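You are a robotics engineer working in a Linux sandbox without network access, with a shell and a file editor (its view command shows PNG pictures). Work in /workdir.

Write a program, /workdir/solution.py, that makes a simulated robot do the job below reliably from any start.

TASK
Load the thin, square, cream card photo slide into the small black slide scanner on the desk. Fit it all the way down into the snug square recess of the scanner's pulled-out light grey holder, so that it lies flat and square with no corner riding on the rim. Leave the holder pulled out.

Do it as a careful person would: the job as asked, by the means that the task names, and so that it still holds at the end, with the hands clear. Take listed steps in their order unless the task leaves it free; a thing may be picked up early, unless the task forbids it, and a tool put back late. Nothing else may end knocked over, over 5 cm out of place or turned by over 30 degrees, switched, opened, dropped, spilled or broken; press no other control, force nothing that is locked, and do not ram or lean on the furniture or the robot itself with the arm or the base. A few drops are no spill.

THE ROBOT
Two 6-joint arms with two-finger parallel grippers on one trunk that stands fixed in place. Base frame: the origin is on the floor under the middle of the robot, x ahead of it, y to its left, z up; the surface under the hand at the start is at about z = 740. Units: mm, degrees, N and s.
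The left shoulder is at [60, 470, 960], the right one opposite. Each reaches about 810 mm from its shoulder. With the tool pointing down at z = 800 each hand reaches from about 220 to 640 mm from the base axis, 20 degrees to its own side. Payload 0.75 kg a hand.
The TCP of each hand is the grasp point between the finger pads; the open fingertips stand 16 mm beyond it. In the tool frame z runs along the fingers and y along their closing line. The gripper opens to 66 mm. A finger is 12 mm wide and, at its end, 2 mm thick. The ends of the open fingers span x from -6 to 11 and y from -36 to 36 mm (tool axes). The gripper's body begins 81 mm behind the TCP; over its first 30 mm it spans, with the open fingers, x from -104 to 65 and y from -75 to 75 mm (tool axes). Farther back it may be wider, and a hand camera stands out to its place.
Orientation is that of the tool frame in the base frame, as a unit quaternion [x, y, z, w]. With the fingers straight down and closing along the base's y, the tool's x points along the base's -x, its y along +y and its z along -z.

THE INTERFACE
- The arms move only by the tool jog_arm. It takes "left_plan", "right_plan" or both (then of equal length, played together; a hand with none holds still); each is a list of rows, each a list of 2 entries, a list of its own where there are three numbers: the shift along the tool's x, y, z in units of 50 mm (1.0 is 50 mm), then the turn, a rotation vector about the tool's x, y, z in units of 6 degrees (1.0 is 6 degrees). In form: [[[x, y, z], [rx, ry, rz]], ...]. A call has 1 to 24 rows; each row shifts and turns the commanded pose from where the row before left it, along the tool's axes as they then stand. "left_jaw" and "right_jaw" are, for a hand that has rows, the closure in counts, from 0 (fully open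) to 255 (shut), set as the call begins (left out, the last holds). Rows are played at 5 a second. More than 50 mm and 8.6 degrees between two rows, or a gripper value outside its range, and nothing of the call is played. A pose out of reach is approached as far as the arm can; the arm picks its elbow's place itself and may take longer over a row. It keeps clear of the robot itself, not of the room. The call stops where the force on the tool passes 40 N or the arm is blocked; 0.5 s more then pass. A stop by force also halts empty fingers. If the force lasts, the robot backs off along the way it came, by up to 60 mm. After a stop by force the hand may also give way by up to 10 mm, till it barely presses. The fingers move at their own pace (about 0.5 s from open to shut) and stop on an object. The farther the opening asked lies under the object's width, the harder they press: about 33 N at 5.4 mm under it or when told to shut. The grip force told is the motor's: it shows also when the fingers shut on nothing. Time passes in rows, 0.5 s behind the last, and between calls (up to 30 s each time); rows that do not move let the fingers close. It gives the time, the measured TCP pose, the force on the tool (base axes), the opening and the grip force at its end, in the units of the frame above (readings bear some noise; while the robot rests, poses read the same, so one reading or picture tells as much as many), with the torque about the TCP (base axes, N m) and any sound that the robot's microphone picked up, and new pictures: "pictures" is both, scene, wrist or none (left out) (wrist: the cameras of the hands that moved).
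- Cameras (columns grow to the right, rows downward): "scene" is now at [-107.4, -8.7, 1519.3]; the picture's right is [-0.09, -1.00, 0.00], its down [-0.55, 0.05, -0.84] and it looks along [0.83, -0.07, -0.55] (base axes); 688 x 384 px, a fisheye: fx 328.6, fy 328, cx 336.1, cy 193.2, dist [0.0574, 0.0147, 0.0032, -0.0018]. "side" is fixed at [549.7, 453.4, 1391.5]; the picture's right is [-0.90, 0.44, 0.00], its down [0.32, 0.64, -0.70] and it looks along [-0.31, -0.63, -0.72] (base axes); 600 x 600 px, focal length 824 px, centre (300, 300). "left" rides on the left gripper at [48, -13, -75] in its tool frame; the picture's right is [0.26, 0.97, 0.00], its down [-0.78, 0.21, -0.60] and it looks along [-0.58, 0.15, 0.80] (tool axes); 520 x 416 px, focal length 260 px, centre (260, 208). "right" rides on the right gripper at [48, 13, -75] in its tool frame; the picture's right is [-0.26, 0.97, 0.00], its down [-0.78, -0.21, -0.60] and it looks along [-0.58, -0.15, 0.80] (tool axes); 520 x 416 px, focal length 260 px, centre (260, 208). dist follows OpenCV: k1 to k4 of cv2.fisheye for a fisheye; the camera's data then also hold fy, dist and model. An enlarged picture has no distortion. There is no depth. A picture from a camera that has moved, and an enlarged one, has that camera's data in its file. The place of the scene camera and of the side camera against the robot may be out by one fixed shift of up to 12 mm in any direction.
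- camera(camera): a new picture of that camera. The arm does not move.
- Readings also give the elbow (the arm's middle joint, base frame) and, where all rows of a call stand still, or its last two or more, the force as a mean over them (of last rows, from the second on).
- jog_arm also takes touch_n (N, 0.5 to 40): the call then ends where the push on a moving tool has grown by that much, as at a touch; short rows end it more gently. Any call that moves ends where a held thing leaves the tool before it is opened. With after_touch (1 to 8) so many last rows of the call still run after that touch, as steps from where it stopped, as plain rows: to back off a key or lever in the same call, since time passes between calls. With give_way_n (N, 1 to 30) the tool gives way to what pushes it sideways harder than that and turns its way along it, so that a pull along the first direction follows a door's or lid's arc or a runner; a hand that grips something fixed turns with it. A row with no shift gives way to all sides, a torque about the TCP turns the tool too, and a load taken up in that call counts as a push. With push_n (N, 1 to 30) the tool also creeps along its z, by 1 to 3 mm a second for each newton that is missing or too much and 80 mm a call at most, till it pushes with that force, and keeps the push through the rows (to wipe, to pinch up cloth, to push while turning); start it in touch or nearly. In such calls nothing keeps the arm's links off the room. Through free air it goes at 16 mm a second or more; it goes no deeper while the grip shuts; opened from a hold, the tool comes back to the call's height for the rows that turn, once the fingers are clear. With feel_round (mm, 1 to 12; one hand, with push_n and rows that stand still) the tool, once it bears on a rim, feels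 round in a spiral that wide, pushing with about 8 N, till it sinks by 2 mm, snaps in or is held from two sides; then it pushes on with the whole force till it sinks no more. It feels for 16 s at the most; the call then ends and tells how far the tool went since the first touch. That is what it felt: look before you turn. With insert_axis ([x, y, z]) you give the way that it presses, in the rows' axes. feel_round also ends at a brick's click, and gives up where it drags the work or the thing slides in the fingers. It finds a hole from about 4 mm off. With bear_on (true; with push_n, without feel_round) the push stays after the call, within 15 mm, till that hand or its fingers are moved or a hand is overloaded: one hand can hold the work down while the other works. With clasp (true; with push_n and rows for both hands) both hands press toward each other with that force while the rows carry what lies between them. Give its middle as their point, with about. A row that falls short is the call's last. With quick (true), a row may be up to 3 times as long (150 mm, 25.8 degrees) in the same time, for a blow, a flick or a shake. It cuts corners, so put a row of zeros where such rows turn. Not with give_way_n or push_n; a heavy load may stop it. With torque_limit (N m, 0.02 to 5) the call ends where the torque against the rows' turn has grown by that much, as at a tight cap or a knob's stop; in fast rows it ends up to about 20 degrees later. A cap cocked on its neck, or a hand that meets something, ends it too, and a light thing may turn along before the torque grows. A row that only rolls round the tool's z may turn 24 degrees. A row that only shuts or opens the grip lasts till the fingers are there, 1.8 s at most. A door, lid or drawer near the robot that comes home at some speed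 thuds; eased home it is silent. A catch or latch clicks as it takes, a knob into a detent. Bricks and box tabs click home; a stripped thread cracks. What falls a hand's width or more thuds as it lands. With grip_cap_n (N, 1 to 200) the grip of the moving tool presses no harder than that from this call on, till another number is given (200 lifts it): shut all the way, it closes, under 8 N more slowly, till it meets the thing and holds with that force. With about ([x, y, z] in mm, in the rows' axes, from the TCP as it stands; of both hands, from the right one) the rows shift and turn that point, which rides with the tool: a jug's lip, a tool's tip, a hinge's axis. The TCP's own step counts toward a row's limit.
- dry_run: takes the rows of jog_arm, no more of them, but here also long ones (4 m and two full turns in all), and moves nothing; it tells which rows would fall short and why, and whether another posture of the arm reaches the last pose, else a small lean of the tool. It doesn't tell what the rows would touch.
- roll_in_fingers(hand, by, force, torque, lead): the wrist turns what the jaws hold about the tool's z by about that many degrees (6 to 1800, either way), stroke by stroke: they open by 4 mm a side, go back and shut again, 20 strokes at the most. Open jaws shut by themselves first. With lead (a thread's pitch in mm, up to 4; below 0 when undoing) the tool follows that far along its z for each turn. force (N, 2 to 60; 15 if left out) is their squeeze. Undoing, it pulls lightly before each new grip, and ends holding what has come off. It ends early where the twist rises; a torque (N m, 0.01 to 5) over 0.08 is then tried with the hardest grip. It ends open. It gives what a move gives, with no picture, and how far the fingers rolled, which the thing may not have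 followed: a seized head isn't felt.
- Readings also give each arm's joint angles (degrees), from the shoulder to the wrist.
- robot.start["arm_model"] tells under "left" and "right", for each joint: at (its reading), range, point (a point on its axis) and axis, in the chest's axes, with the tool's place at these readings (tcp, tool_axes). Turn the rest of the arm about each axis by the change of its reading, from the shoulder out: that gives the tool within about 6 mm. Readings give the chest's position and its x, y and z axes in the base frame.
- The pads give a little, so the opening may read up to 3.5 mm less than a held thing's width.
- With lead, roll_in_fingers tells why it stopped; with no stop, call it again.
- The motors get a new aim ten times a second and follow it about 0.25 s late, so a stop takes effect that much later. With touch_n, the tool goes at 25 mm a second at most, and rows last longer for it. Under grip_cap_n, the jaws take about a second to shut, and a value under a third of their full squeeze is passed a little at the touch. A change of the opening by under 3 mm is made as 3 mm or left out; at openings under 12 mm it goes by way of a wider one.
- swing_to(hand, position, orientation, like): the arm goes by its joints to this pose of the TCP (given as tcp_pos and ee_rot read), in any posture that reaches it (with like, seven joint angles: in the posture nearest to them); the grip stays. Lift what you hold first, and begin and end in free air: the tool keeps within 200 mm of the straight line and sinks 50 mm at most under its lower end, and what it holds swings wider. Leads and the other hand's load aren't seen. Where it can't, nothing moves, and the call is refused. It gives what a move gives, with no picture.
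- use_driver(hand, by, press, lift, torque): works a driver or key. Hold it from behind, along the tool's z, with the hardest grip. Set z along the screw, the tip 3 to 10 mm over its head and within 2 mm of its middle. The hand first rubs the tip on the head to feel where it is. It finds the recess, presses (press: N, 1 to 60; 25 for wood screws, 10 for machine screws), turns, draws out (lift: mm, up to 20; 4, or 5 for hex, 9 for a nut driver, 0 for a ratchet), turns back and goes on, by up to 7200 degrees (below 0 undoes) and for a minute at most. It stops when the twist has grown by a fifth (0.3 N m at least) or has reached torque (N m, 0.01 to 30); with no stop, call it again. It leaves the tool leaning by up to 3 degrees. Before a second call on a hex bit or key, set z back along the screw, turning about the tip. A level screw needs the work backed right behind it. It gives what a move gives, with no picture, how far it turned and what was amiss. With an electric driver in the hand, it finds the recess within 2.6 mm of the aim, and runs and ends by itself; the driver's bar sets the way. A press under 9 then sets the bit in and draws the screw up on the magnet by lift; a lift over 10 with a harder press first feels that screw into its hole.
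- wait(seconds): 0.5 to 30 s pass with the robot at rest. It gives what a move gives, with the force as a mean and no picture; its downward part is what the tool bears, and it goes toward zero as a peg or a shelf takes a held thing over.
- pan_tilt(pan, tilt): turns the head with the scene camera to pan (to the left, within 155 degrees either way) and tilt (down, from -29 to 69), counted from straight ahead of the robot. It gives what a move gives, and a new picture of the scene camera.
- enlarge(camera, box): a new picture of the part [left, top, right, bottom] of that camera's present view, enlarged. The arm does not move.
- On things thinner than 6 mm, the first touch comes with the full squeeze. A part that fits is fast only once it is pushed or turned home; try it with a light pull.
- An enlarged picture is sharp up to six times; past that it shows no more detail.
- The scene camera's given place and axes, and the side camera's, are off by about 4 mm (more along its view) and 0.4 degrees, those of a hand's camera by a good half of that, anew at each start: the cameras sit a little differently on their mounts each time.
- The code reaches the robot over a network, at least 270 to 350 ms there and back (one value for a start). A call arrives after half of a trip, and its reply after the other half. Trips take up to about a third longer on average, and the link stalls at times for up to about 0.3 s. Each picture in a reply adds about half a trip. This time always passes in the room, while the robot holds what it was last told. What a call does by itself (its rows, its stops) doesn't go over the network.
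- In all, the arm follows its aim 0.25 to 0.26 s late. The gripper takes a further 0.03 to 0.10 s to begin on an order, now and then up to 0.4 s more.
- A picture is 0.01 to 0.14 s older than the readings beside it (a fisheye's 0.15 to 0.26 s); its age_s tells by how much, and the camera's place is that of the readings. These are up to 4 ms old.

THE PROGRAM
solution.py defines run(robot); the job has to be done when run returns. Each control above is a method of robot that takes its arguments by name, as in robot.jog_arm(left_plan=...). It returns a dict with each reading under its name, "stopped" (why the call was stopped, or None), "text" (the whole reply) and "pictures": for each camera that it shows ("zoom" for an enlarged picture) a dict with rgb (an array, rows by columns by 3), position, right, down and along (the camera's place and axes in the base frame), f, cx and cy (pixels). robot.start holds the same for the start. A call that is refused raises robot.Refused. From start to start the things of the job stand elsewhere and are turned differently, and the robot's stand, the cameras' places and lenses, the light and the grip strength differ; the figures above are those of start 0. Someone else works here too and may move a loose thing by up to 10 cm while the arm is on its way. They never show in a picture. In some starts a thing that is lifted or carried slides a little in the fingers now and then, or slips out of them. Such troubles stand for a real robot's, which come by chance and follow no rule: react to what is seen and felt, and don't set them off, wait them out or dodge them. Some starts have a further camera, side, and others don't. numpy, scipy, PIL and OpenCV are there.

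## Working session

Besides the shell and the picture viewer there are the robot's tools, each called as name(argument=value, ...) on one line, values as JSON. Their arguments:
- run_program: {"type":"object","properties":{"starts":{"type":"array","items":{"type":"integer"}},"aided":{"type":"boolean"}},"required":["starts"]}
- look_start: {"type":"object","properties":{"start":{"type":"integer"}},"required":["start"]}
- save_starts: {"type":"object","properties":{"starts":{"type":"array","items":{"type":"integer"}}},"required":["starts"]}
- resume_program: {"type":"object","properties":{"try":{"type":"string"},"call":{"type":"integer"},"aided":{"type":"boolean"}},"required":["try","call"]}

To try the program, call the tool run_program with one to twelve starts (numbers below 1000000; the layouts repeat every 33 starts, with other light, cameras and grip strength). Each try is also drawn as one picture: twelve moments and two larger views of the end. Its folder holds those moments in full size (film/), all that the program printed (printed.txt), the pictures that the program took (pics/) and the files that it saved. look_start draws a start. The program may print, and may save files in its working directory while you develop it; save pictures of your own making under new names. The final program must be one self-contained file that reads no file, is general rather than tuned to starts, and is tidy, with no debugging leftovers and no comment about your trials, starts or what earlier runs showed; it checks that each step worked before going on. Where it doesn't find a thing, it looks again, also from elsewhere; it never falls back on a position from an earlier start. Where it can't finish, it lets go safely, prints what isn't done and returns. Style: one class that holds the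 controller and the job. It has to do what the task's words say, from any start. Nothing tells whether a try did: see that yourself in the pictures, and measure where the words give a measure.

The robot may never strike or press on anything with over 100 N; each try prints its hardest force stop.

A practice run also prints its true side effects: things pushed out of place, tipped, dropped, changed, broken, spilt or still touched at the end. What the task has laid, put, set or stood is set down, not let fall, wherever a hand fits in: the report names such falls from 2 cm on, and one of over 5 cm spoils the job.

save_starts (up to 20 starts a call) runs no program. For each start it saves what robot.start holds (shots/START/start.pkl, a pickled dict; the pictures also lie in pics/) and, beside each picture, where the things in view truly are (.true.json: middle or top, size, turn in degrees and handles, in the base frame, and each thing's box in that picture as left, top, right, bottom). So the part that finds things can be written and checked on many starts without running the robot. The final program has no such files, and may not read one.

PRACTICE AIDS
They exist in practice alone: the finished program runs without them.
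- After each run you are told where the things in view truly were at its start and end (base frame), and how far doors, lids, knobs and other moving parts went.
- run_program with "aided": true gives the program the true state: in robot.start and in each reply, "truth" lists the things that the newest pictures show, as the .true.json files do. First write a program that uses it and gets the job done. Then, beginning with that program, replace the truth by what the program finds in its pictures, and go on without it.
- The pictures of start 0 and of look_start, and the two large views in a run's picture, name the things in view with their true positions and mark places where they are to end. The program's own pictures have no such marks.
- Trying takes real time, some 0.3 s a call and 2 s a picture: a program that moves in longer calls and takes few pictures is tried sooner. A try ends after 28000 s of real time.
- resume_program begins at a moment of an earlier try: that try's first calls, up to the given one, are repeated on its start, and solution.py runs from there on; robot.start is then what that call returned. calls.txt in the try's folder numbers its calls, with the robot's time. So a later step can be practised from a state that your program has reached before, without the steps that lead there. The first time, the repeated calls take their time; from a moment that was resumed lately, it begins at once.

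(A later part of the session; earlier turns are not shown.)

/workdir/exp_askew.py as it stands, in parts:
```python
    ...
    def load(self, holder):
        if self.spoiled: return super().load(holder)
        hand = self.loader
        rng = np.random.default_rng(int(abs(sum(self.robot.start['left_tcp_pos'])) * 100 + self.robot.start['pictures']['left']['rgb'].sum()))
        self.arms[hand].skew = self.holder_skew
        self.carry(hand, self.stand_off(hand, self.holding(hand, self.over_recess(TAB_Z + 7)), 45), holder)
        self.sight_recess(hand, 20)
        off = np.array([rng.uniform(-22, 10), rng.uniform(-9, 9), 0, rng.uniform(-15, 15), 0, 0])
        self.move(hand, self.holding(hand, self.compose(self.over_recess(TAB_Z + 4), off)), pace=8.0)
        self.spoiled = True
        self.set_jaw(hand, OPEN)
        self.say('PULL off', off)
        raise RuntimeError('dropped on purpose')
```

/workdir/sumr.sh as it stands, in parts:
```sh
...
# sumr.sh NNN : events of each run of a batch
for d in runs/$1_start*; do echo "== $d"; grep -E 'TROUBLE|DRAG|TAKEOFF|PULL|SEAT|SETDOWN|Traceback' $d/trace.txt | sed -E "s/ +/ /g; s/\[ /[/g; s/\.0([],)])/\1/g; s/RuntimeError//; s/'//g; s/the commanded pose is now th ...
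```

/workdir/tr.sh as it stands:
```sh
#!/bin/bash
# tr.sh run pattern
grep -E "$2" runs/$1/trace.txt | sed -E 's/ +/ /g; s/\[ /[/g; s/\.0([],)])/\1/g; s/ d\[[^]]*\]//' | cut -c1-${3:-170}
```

run_program(starts=[140,144,148,173,177,181,161,159], aided=true)

```text
start 140: the program ran to its end; ended at 218 s after 120 calls; force stops 0; side effects: none; picture: runs/033_start140/film.png
truly, at the start (base frame, mm): beach slide middle [286.0, -56.0, 741.0], turned -45.0 degrees; slide scanner holder well top [430.0, 100.0, 762.0], turned -90.0 degrees; slide scanner power button middle [520.0, 130.0, 851.0], slid to -0.0 (shut 0.0, open 3.0); slide scanner scan button middle [520.0, 70.0, 851.0], slid to -0.0 (shut 0.0, open 3.0); slide scanner holder middle [412.0, 100.0, 764.0], slid to 85.0 (shut 0.0, open 85.0); slide scanner middle [525.0, 100.0, 795.0], turned -90.0 degrees; wireless memory key middle [318.0, 300.0, 747.0], turned -90.0 degrees; slide scanner cord middle [661.0, 192.0, 784.0]
truly, at the end (base frame, mm): beach slide middle [429.0, 102.0, 765.0], turned -1.0 degrees; slide scanner holder well top [429.0, 102.0, 762.0], turned -91.0 degrees; wireless memory key middle [318.0, 300.0, 747.0], turned -90.0 degrees; slide scanner power button middle [519.0, 131.0, 851.0], slid to -0.0 (shut 0.0, open 3.0); slide scanner holder middle [411.0, 102.0, 764.0], slid to 85.0 (shut 0.0, open 85.0); slide scanner middle [524.0, 101.0, 795.0], turned -91.0 degrees; slide scanner cord middle [660.0, 191.0, 784.0]
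truly, parts that move: slide scanner power button slides from 0 (shut) to 3 (open) mm: -0 at the start, -0 to -0 on the way, -0 at the end; slide scanner scan button slides from 0 (shut) to 3 (open) mm: -0 at the start, -0 to -0 on the way, -0 at the end; slide scanner holder slides from 0 (shut) to 85 (open) mm: 85 at the start, 84.8 to 85 on the way, 85 at the end
Trouble: dropped on purpose
Trouble: the slide is no longer where it was
Trouble: stopped in row 4 (left hand): the held thing left the tool; the commanded pose is now the measured one
The slide lies in the recess.

start 144: the program ran to its end; ended at 208 s after 118 calls; force stops 0; side effects: none; picture: runs/033_start144/film.png
truly, at the start (base frame, mm): beach slide middle [264.0, -21.0, 741.0], turned 119.0 degrees; slide scanner holder well top [430.0, 50.0, 762.0], turned -90.0 degrees; slide scanner power button middle [520.0, 80.0, 851.0], slid to -0.0 (shut 0.0, open 3.0); slide scanner scan button middle [520.0, 20.0, 851.0], slid to -0.0 (shut 0.0, open 3.0); slide scanner holder middle [412.0, 50.0, 764.0], slid to 85.0 (shut 0.0, open 85.0); slide scanner middle [525.0, 50.0, 795.0], turned -90.0 degrees; wireless memory key middle [250.0, 250.0, 747.0], turned -90.0 degrees; slide scanner cord middle [661.0, 141.0, 784.0]
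truly, at the end (base frame, mm): beach slide middle [429.0, 52.0, 765.0], turned 90.0 degrees; slide scanner holder well top [430.0, 51.0, 762.0], turned -91.0 degrees; wireless memory key middle [250.0, 250.0, 747.0], turned -90.0 degrees; slide scanner power button middle [520.0, 80.0, 851.0], slid to -0.0 (shut 0.0, open 3.0); slide scanner holder middle [411.0, 51.0, 764.0], slid to 85.0 (shut 0.0, open 85.0); slide scanner scan button middle [519.0, 20.0, 851.0], slid to -0.0 (shut 0.0, open 3.0); slide scanner middle [524.0, 50.0, 795.0], turned -91.0 degrees; slide scanner cord middle [660.0, 141.0, 784.0]
truly, parts that move: slide scanner power button slides from 0 (shut) to 3 (open) mm: -0 at the start, -0 to -0 on the way, -0 at the end; slide scanner scan button slides from 0 (shut) to 3 (open) mm: -0 at the start, -0 to -0 on the way, -0 at the end; slide scanner holder slides from 0 (shut) to 85 (open) mm: 85 at the start, 84 to 85 on the way, 85 at the end
Trouble: the slide is no longer where it was
Trouble: dropped on purpose
The slide lies in the recess.

start 148: the program ran to its end; ended at 269 s after 144 calls; force stops 0; side effects: none; picture: runs/033_start148/film.png
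truly, at the start (base frame, mm): beach slide middle [355.0, -39.0, 741.0], turned -55.0 degrees; slide scanner holder well top [430.0, 50.0, 762.0], turned -90.0 degrees; slide scanner power button middle [520.0, 80.0, 851.0], slid to -0.0 (shut 0.0, open 3.0); slide scanner holder middle [412.0, 50.0, 764.0], slid to 85.0 (shut 0.0, open 85.0); slide scanner scan button middle [520.0, 20.0, 851.0], slid to -0.0 (shut 0.0, open 3.0); slide scanner middle [525.0, 50.0, 795.0], turned -90.0 degrees; wireless memory key middle [380.0, 327.0, 747.0], turned -90.0 degrees; slide scanner cord middle [661.0, 141.0, 784.0]
truly, at the end (base frame, mm): beach slide middle [438.0, 52.0, 765.0], turned -86.0 degrees; slide scanner holder well top [435.0, 50.0, 762.0], turned -90.0 degrees; wireless memory key middle [380.0, 327.0, 747.0], turned -90.0 degrees; slide scanner power button middle [520.0, 80.0, 851.0], slid to -0.0 (shut 0.0, open 3.0); slide scanner holder middle [417.0, 50.0, 764.0], slid to 80.2 (shut 0.0, open 85.0); slide scanner middle [525.0, 50.0, 795.0], turned -90.0 degrees; slide scanner scan button middle [520.0, 20.0, 851.0], slid to -0.0 (shut 0.0, open 3.0); slide scanner cord middle [661.0, 141.0, 784.0]
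truly, parts that move: slide scanner power button slides from 0 (shut) to 3 (open) mm: -0 at the start, -0 to -0 on the way, -0 at the end; slide scanner holder slides from 0 (shut) to 85 (open) mm: 85 at the start, 74.2 to 85 on the way, 80.2 at the end; slide scanner scan button slides from 0 (shut) to 3 (open) mm: -0 at the start, -0 to -0 on the way, -0 at the end
Trouble: stopped in row 8 (left hand): the held thing left the tool; the commanded pose is now the measured one
Trouble: dropped on purpose
Trouble: the fingers did not close on the slide's edges
Trouble: the fingers did not close on the slide's edges
The slide lies in the recess.

start 173: the program ran to its end; ended at 137 s after 81 calls; force stops 0; side effects: none; picture: runs/033_start173/film.png
truly, at the start (base frame, mm): beach slide middle [286.0, -56.0, 741.0], turned -45.0 degrees; slide scanner holder well top [430.0, 100.0, 762.0], turned -90.0 degrees; slide scanner power button middle [520.0, 130.0, 851.0], slid to -0.0 (shut 0.0, open 3.0); wireless memory key middle [318.0, 300.0, 747.0], turned -90.0 degrees; slide scanner holder middle [412.0, 100.0, 764.0], slid to 85.0 (shut 0.0, open 85.0); slide scanner middle [525.0, 100.0, 795.0], turned -90.0 degrees; slide scanner cord middle [661.0, 192.0, 784.0]; slide scanner plug middle [720.0, 250.0, 753.0], turned -90.0 degrees
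truly, at the end (base frame, mm): beach slide middle [430.0, 100.0, 765.0], turned 1.0 degrees; slide scanner holder well top [430.0, 100.0, 762.0], turned -90.0 degrees; wireless memory key middle [318.0, 300.0, 747.0], turned -90.0 degrees; slide scanner power button middle [520.0, 130.0, 851.0], slid to -0.0 (shut 0.0, open 3.0); slide scanner holder middle [412.0, 100.0, 764.0], slid to 85.0 (shut 0.0, open 85.0); slide scanner scan button middle [520.0, 70.0, 851.0], slid to -0.0 (shut 0.0, open 3.0); slide scanner middle [525.0, 100.0, 795.0], turned -90.0 degrees; slide scanner cord middle [660.0, 191.0, 784.0]
truly, parts that move: slide scanner power button slides from 0 (shut) to 3 (open) mm: -0 at the start, -0 to -0 on the way, -0 at the end; slide scanner holder slides from 0 (shut) to 85 (open) mm: 85 at the start, 81.4 to 85 on the way, 85 at the end; slide scanner scan button slides from 0 (shut) to 3 (open) mm: -0 at the start, -0 to -0 on the way, -0 at the end
Trouble: dropped on purpose
The slide lies in the recess.

start 177: the program ran to its end; ended at 205 s after 115 calls; force stops 0; side effects: none; picture: runs/033_start177/film.png
truly, at the start (base frame, mm): beach slide middle [264.0, -21.0, 741.0], turned 119.0 degrees; slide scanner holder well top [430.0, 50.0, 762.0], turned -90.0 degrees; slide scanner power button middle [520.0, 80.0, 851.0], slid to -0.0 (shut 0.0, open 3.0); slide scanner holder middle [412.0, 50.0, 764.0], slid to 85.0 (shut 0.0, open 85.0); slide scanner middle [525.0, 50.0, 795.0], turned -90.0 degrees; wireless memory key middle [250.0, 250.0, 747.0], turned -90.0 degrees; slide scanner cord middle [661.0, 141.0, 784.0]; slide scanner plug middle [720.0, 200.0, 753.0], turned -90.0 degrees
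truly, at the end (base frame, mm): beach slide middle [428.0, 51.0, 765.0], turned 90.0 degrees; slide scanner holder well top [429.0, 51.0, 762.0], turned -91.0 degrees; wireless memory key middle [250.0, 250.0, 747.0], turned -90.0 degrees; slide scanner power button middle [519.0, 80.0, 851.0], slid to -0.0 (shut 0.0, open 3.0); slide scanner holder middle [411.0, 51.0, 764.0], slid to 85.0 (shut 0.0, open 85.0); slide scanner scan button middle [519.0, 20.0, 851.0], slid to -0.0 (shut 0.0, open 3.0); slide scanner middle [524.0, 50.0, 795.0], turned -91.0 degrees; slide scanner cord middle [660.0, 141.0, 784.0]
truly, parts that move: slide scanner power button slides from 0 (shut) to 3 (open) mm: -0 at the start, -0 to -0 on the way, -0 at the end; slide scanner holder slides from 0 (shut) to 85 (open) mm: 85 at the start, 82.4 to 85 on the way, 85 at the end; slide scanner scan button slides from 0 (shut) to 3 (open) mm: -0 at the start, -0 to -0 on the way, -0 at the end
Trouble: dropped on purpose
Trouble: stopped in row 6 (left hand): the held thing left the tool; the commanded pose is now the measured one
The slide lies in the recess.

start 181: the program ran to its end; ended at 106 s after 60 calls; force stops 0; side effects: none; picture: runs/033_start181/film.png
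truly, at the start (base frame, mm): beach slide middle [355.0, -39.0, 741.0], turned -55.0 degrees; slide scanner holder well top [430.0, 50.0, 762.0], turned -90.0 degrees; slide scanner power button middle [520.0, 80.0, 851.0], slid to -0.0 (shut 0.0, open 3.0); slide scanner holder middle [412.0, 50.0, 764.0], slid to 85.0 (shut 0.0, open 85.0); slide scanner scan button middle [520.0, 20.0, 851.0], slid to -0.0 (shut 0.0, open 3.0); slide scanner middle [525.0, 50.0, 795.0], turned -90.0 degrees; wireless memory key middle [380.0, 327.0, 747.0], turned -90.0 degrees; slide scanner cord middle [661.0, 141.0, 784.0]
truly, at the end (base frame, mm): beach slide middle [433.0, 47.0, 765.0], turned -90.0 degrees; slide scanner holder well top [430.0, 50.0, 762.0], turned -90.0 degrees; wireless memory key middle [380.0, 327.0, 747.0], turned -90.0 degrees; slide scanner power button middle [520.0, 80.0, 851.0], slid to -0.0 (shut 0.0, open 3.0); slide scanner holder middle [412.0, 50.0, 764.0], slid to 85.0 (shut 0.0, open 85.0); slide scanner middle [525.0, 50.0, 795.0], turned -90.0 degrees; slide scanner scan button middle [520.0, 20.0, 851.0], slid to -0.0 (shut 0.0, open 3.0); slide scanner cord middle [661.0, 141.0, 784.0]
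truly, parts that move: slide scanner power button slides from 0 (shut) to 3 (open) mm: -0 at the start, -0 to -0 on the way, -0 at the end; slide scanner holder slides from 0 (shut) to 85 (open) mm: 85 at the start, 85 to 85 on the way, 85 at the end; slide scanner scan button slides from 0 (shut) to 3 (open) mm: -0 at the start, -0 to -0 on the way, -0 at the end
Trouble: dropped on purpose
The slide lies in the recess.

start 161: the program ran to its end; ended at 153 s after 87 calls; force stops 0; side effects: none; picture: runs/033_start161/film.png
truly, at the start (base frame, mm): beach slide middle [384.0, -10.0, 741.0], turned -34.0 degrees; slide scanner holder well top [530.0, 50.0, 762.0], turned -90.0 degrees; wireless memory key middle [414.0, 250.0, 747.0], turned -90.0 degrees; slide scanner holder middle [512.0, 50.0, 764.0], slid to 85.0 (shut 0.0, open 85.0); slide scanner power button middle [620.0, 80.0, 851.0], slid to -0.0 (shut 0.0, open 3.0); slide scanner scan button middle [620.0, 20.0, 851.0], slid to -0.0 (shut 0.0, open 3.0); slide scanner middle [625.0, 50.0, 795.0], turned -90.0 degrees
truly, at the end (base frame, mm): beach slide middle [531.0, 53.0, 765.0], turned -1.0 degrees; slide scanner holder well top [531.0, 53.0, 762.0], turned -91.0 degrees; wireless memory key middle [414.0, 250.0, 747.0], turned -90.0 degrees; slide scanner power button middle [621.0, 81.0, 851.0], slid to -0.0 (shut 0.0, open 3.0); slide scanner holder middle [513.0, 53.0, 764.0], slid to 83.9 (shut 0.0, open 85.0)
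truly, parts that move: slide scanner holder slides from 0 (shut) to 85 (open) mm: 85 at the start, 83 to 85 on the way, 83.9 at the end; slide scanner power button slides from 0 (shut) to 3 (open) mm: -0 at the start, -0 to -0 on the way, -0 at the end; slide scanner scan button slides from 0 (shut) to 3 (open) mm: -0 at the start, -0 to -0 on the way, -0 at the end
Trouble: dropped on purpose
Trouble: the slide is no longer where it was
The slide lies in the recess.

start 159: the program ran to its end; ended at 160 s after 92 calls; force stops 1, the hardest at 40 N; side effects: none; picture: runs/033_start159/film.png
truly, at the start (base frame, mm): beach slide middle [229.0, 51.0, 741.0], turned -91.0 degrees; slide scanner holder well top [269.0, 339.0, 762.0], turned -45.0 degrees; slide scanner scan button middle [354.0, 382.0, 851.0], slid to -0.0 (shut 0.0, open 3.0); slide scanner power button middle [311.0, 424.0, 851.0], slid to -0.0 (shut 0.0, open 3.0); slide scanner middle [336.0, 407.0, 795.0], turned -45.0 degrees; slide scanner holder middle [256.0, 327.0, 764.0], slid to 85.0 (shut 0.0, open 85.0); slide scanner cord middle [367.0, 567.0, 784.0]; slide scanner plug middle [368.0, 651.0, 753.0], turned -45.0 degrees
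truly, at the end (base frame, mm): beach slide middle [269.0, 339.0, 765.0], turned -45.0 degrees; slide scanner holder well top [269.0, 339.0, 762.0], turned -45.0 degrees; slide scanner scan button middle [354.0, 382.0, 851.0], slid to -0.0 (shut 0.0, open 3.0); slide scanner power button middle [311.0, 424.0, 851.0], slid to -0.0 (shut 0.0, open 3.0); slide scanner middle [336.0, 406.0, 795.0], turned -45.0 degrees; slide scanner holder middle [256.0, 326.0, 764.0], slid to 85.0 (shut 0.0, open 85.0); slide scanner cord middle [367.0, 567.0, 784.0]
truly, parts that move: slide scanner scan button slides from 0 (shut) to 3 (open) mm: -0 at the start, -0 to -0 on the way, -0 at the end; slide scanner power button slides from 0 (shut) to 3 (open) mm: -0 at the start, -0 to -0 on the way, -0 at the end; slide scanner holder slides from 0 (shut) to 85 (open) mm: 85 at the start, 84.9 to 85 on the way, 85 at the end
Trouble: the slide is no longer where it was
Trouble: dropped on purpose
Trouble: stopped in row 1 (left hand): the force on the tool passed its limit at 40 N (the readings are from after the stop); the commanded pose is now the measured one
The slide lies in the recess.
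```

```bash
cd /workdir && for d in runs/033_start*; do echo "== ${d##*start}"; grep -E 'TROUBLE|TAKEOFF|PULL|SEAT|DRAG' $d/trace.txt | sed -E "s/ +/ /g; s/\[ /[/g; s/\.0([],)])/\1/g; s/RuntimeError//; s/'//g; s/; the commanded pose.*\[step/ [step/" | grep -v -E 'purpose|TAKEOFF' | cut -c1-150 | head -14; done
```

```text
== 140
 47.1 PULL off [6.9 -5.2 0. 0. 0. 0. ]
 62.7 SEAT [7.1 -7.5 8.7 -0.3 0.7 0. ] pushed -1.0 ([438, 93, 770], 0, 0, [768, 771])
 67.7 SEAT [8.4 -7.6 8.5 -0.5 0.5 -0.2] pushed -2.3 ([438, 93, 770], 0, 0, [768, 771])
 69.7 SEAT [5.6 -8.9 11.3 0.1 2.3 0.2] pushed -2.5 ([438, 93, 770], 0, 0, [768, 771])
 101.6 TROUBLE (the slide is no longer where it was) [step, fetch, close_in] ([362, 154, 741], 1, 0, [740, 743])
 109.6 DRAG left [-3. -17.7 0. -138.2 0. 0. ] 10 [-30. 52. 0. 0. 0. 0.]
 161.3 TROUBLE (stopped in row 4 (left hand): the held thing left the tool [step, fetch, load, load, carry, move, move, play, play] ([337, 197, 741], 
 212.3 SEAT [-1.1 -0.2 3.8 0.4 1.1 -0. ] pushed -2.1 ([429, 102, 765], -1, 0, [763, 766])
== 144
 29.2 TROUBLE (the slide is no longer where it was) [step, fetch, close_in] ([249, -114, 741], 132, 0, [740, 743])
 116.0 PULL off [2.6 6.6 0. -14.7 0. 0. ]
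 132.2 SEAT [2.9 5.4 8.6 -14.8 1.3 3.2] pushed -2.5 ([434, 56, 768], 76, 7, [763, 773])
 137.6 SEAT [4.2 6.2 6.8 -14.8 0.5 3.2] pushed -3.4 ([434, 56, 768], 76, 7, [763, 773])
 139.9 SEAT [4.2 6.2 6.6 -14.7 0.6 3.7] pushed -2.9 ([434, 56, 768], 76, 7, [763, 773])
 201.9 SEAT [-0.2 0.9 3.3 0.6 1.9 0.4] pushed -3.5 ([429, 52, 765], 90, 0, [763, 766])
== 148
 82.0 TROUBLE (stopped in row 8 (left hand): the held thing left the tool [step, fetch, load, carry, move, move, play, play] ([333, 19, 741], -83, 0, 
 98.1 SEAT None pushed 0.0 ([333, 19, 741], -83, 0, [740, 743])
 106.3 DRAG left [-0.4 11. 0. -95.7 0. 0. ] 10 [-46. -38.6 0. 0. 0. 0. ]
 162.2 PULL off [6.9 6.7 0. 7. 0. 0. ]
 178.2 SEAT [7.8 0.4 6.5 7.7 -3.5 -0.2] pushed -2.3 ([438, 51, 768], -82, 6, [763, 772])
 183.4 SEAT [8. 0.1 6. 7.7 -3.6 -0.1] pushed -3.5 ([438, 51, 768], -82, 6, [763, 772])
 185.5 SEAT [8.1 0.2 5.7 7.7 -3.9 0. ] pushed -3.1 ([438, 51, 768], -82, 6, [763, 772])
 191.4 TROUBLE ("the fingers did not close on the slides edges") [step, take_off, take_off, pinch] ([444, 52, 765], -85, 0, [763, 766])
 207.3 SEAT [1.8 1.9 3.9 4.6 1. 0. ] pushed 11.2 ([444, 52, 765], -85, 0, [763, 766])
 207.3 PULL 0.0 -11.222616920912358
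 234.7 SEAT [2.6 1.7 3.5 4.6 1.4 0.2] pushed 0.1 ([434, 52, 765], -86, 0, [763, 766])
 239.9 SEAT [3.7 1.7 3. 4.6 1.7 0.4] pushed -3.4 ([434, 52, 765], -86, 0, [763, 766])
 242.0 SEAT [3.9 1.6 2.8 4.7 1.4 0.6] pushed -3.2 ([434, 52, 765], -86, 0, [763, 766])
 247.3 TROUBLE ("the fingers did not close on the slides edges") [step, take_off, take_off, pinch] ([438, 52, 765], -86, 0, [763, 766])
== 159
 29.0 TROUBLE (the slide is no longer where it was) [step, fetch, close_in] ([281, 16, 741], -87, 0, [740, 743])
 64.5 PULL off [-10.7 1.6 0. -3. 0. 0. ]
 80.8 SEAT [-10.6 0.4 6.5 -3.1 5.7 -0.2] pushed -0.1 ([262, 334, 768], -48, 6, [763, 772])
 85.3 SEAT [-9.5 0.6 6.2 -3.3 6.4 -0.5] pushed 0.6 ([262, 334, 768], -48, 6, [763, 772])
 87.5 SEAT [-8.8 0.6 5.9 -3.2 6.6 -0.4] pushed -0.1 ([262, 334, 768], -48, 6, [763, 772])
 105.7 TROUBLE (stopped in row 1 (left hand): the force on the tool passed its limit at 40 N (the readings are from after the stop) [step, take_off, t
 153.8 SEAT [0.7 -0.2 3.1 -0.1 1.7 0.4] pushed -2.0 ([269, 339, 765], -45, 0, [763, 766])
== 161
 47.2 PULL off [-11.7 -8. 0. -3.5 0. 0. ]
 64.0 SEAT [-10.4 -6.4 8.6 -3.5 0.3 0.1] pushed -0.3 ([521, 44, 770], -3, 0, [768, 771])
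 68.7 SEAT [-8.7 -6.3 8.1 -3.5 1. -0. ] pushed -2.0 ([521, 44, 770], -3, 0, [768, 771])
 70.8 SEAT [-8.6 -6.3 8. -3.4 1.2 -0. ] pushed -2.2 ([521, 44, 770], -3, 0, [768, 771])
 103.3 TROUBLE (the slide is no longer where it was) [step, fetch, close_in] ([374, 23, 741], -1, 0, [740, 743])
 146.8 SEAT [-2.2 -0.3 3.7 0.1 0.7 0.1] pushed 1.2 ([531, 53, 765], -1, 0, [763, 766])
== 173
 45.3 PULL off [-19.1 8.5 0. 8.5 0. 0. ]
 60.7 SEAT [-20.7 7. 10.6 8.4 4.4 1. ] pushed 1.6 ([413, 107, 771], 8, 4, [768, 775])
 65.5 SEAT [-19.6 7. 10.5 8.4 4.5 1. ] pushed -0.8 ([413, 107, 771], 8, 4, [768, 775])
 67.5 SEAT [-19.7 7. 10.4 8.4 4.3 1. ] pushed -0.6 ([413, 107, 771], 8, 4, [768, 775])
 131.0 SEAT [-1.2 0.1 3.6 1. 1.2 -0. ] pushed -1.0 ([430, 100, 765], 1, 0, [763, 766])
== 177
 44.4 PULL off [2.6 8.8 0. 2.5 0. 0. ]
 60.0 SEAT [3.5 9.1 7.3 2.2 0.1 3.2] pushed -0.7 ([435, 59, 768], 93, 6, [763, 772])
 64.8 SEAT [5.1 9.2 6.2 2.1 0.3 3. ] pushed -2.9 ([435, 59, 768], 93, 6, [763, 772])
 67.0 SEAT [5.2 9.2 6. 2.1 0.2 3.4] pushed -2.7 ([435, 59, 768], 93, 6, [763, 772])
 110.8 TROUBLE (stopped in row 6 (left hand): the held thing left the tool [step, fetch, load, load, carry, move, move, play, play] ([334, 46, 741], 8
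 126.6 SEAT None pushed -2.7 ([334, 46, 741], 89, 0, [740, 743])
 136.1 DRAG left [-0.1 -11. 0. 91.1 0. 0. ] 10 [-60. 0. 0. 0. 0. 0.]
 199.6 SEAT [-1.6 0.6 3.7 0.3 1.2 0.2] pushed -1.9 ([428, 51, 765], 90, 0, [763, 766])
== 181
 83.9 PULL off [2.7 -4.9 0. -3.4 0. 0. ]
 99.8 SEAT [1.9 -2.9 3.5 0.4 1.2 0.2] pushed -0.5 ([433, 47, 765], -90, 0, [763, 766])
```

```bash
cd /workdir && ./tr.sh 033_start159 '.' 260 | awk '$1>92 && $1<116' | grep -v locate | cut -c1-260; grep -h ' touch ' runs/02[89]*/trace.txt runs/03[0-3]*/trace.txt | python3 -c "
import sys,re,numpy as np
F=[];E=[]
for l in sys.stdin:
    m=re.findall(r'\[([^\]]*)\]',l)
    if len(m)==2: F.append(np.linalg.norm([float(x) for x in m[1].split(',')])); E.append([float(x) for x in m[0].split()][:3])
print(len(F),np.percentile(F,[10,50,90,97,100]).round(0)); print(np.percentile(np.array(E),[3,10,50,90,97],axis=0))"
```

```text
 93.0 jaw 0 49.1 12.9 ([262, 333, 768], -48, 6, [764, 772])
 94.6 move l [255.1 319.9 776.1 43.8 -5.7 -0.5] err [-0. -0.3 0.4 0.1 0.2 -0.1] elbow 145
 94.6 HELD [8.3 0.1 -0.6 90.3 -0.1 12.6]
 96.8 move l [255.1 319.5 782.5 43.9 -5.6 -0.6] err [0.4 -0.9 0.2 0. -0.2 -0.1] elbow 145
 96.8 SETDOWN left [300. 195. 742.8 15. 0. 0. ]
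 100.3 move l [292.1 192.8 761.6 14.7 -12.6 0. ] err [1.1 -0.2 0.5 0.3 0. -0.1] elbow 123
 100.3 HELD [8.2 0.1 -0.2 90.3 0.4 12.9]
 103.3 move l [292.3 192.9 739.2 14.7 -12.9 0.5] err [1.7 -2.1 2.5 0.2 -0.1 -0.5] elbow 122
 104.7 touch [1.9 -2.6 -1.5 0.2 -0.3 -0.5] [-5.88, 9.15, 15.92]
 105.7 TEXT 1 ['stops so far: 1, the hardest at 40 N', 'stopped in row 1 (left hand): the force on the tool passed its limit at 40 N (the readings are from after the stop); the commanded pose is now the measured one'] ['stopped', 'text', "left joints allow a t
 105.7 TROUBLE RuntimeError('stopped in row 1 (left hand): the force on the tool passed its limit at 40 N (the readings are from after the stop); the commanded pose ['step', 'take_off', 'take_off', 'set_down', 'set_down', 'let_go', 'set_jaw', 'set_jaw', 'play'
 107.7 TEXT 1 ['stops so far: 1, the hardest at 40 N'] ['stopped', 'text', "left joints allow a turn about the tool's z of", 'stops so far', 'truth', 'pictures']
 107.7 jaw 56.6 56.0 0.1 ([306, 202, 741], -77, 0, [740, 743])
 109.9 TEXT 5 ['stops so far: 1, the hardest at 40 N'] ['stopped', 'text', "left joints allow a turn about the tool's z of", 'stops so far', 'truth', 'pictures']
 109.9 move l [293.8 192. 763.9 14.8 -13.3 0.4] err [-0.1 0.7 -2.1 -0. 0.1 0.1] elbow 122
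 111.9 TEXT 1 ['stops so far: 1, the hardest at 40 N'] ['stopped', 'text', "left joints allow a turn about the tool's z of", 'stops so far', 'truth', 'pictures']
 111.9 jaw 66.0 66.1 0.1 ([306, 202, 741], -77, 0, [740, 743])
 115.1 TEXT 10 ['stops so far: 1, the hardest at 40 N'] ['stopped', 'text', "left joints allow a turn about the tool's z of", 'stops so far', 'truth', 'pictures']
136 [13. 22. 28. 29. 37.]
[[-1.695 -3.1   -2.295]
 [-1.    -2.    -1.75 ]
 [ 0.2   -0.3   -0.3  ]
 [ 1.8    1.5    1.8  ]
 [ 3.095  2.095  3.17 ]]
```

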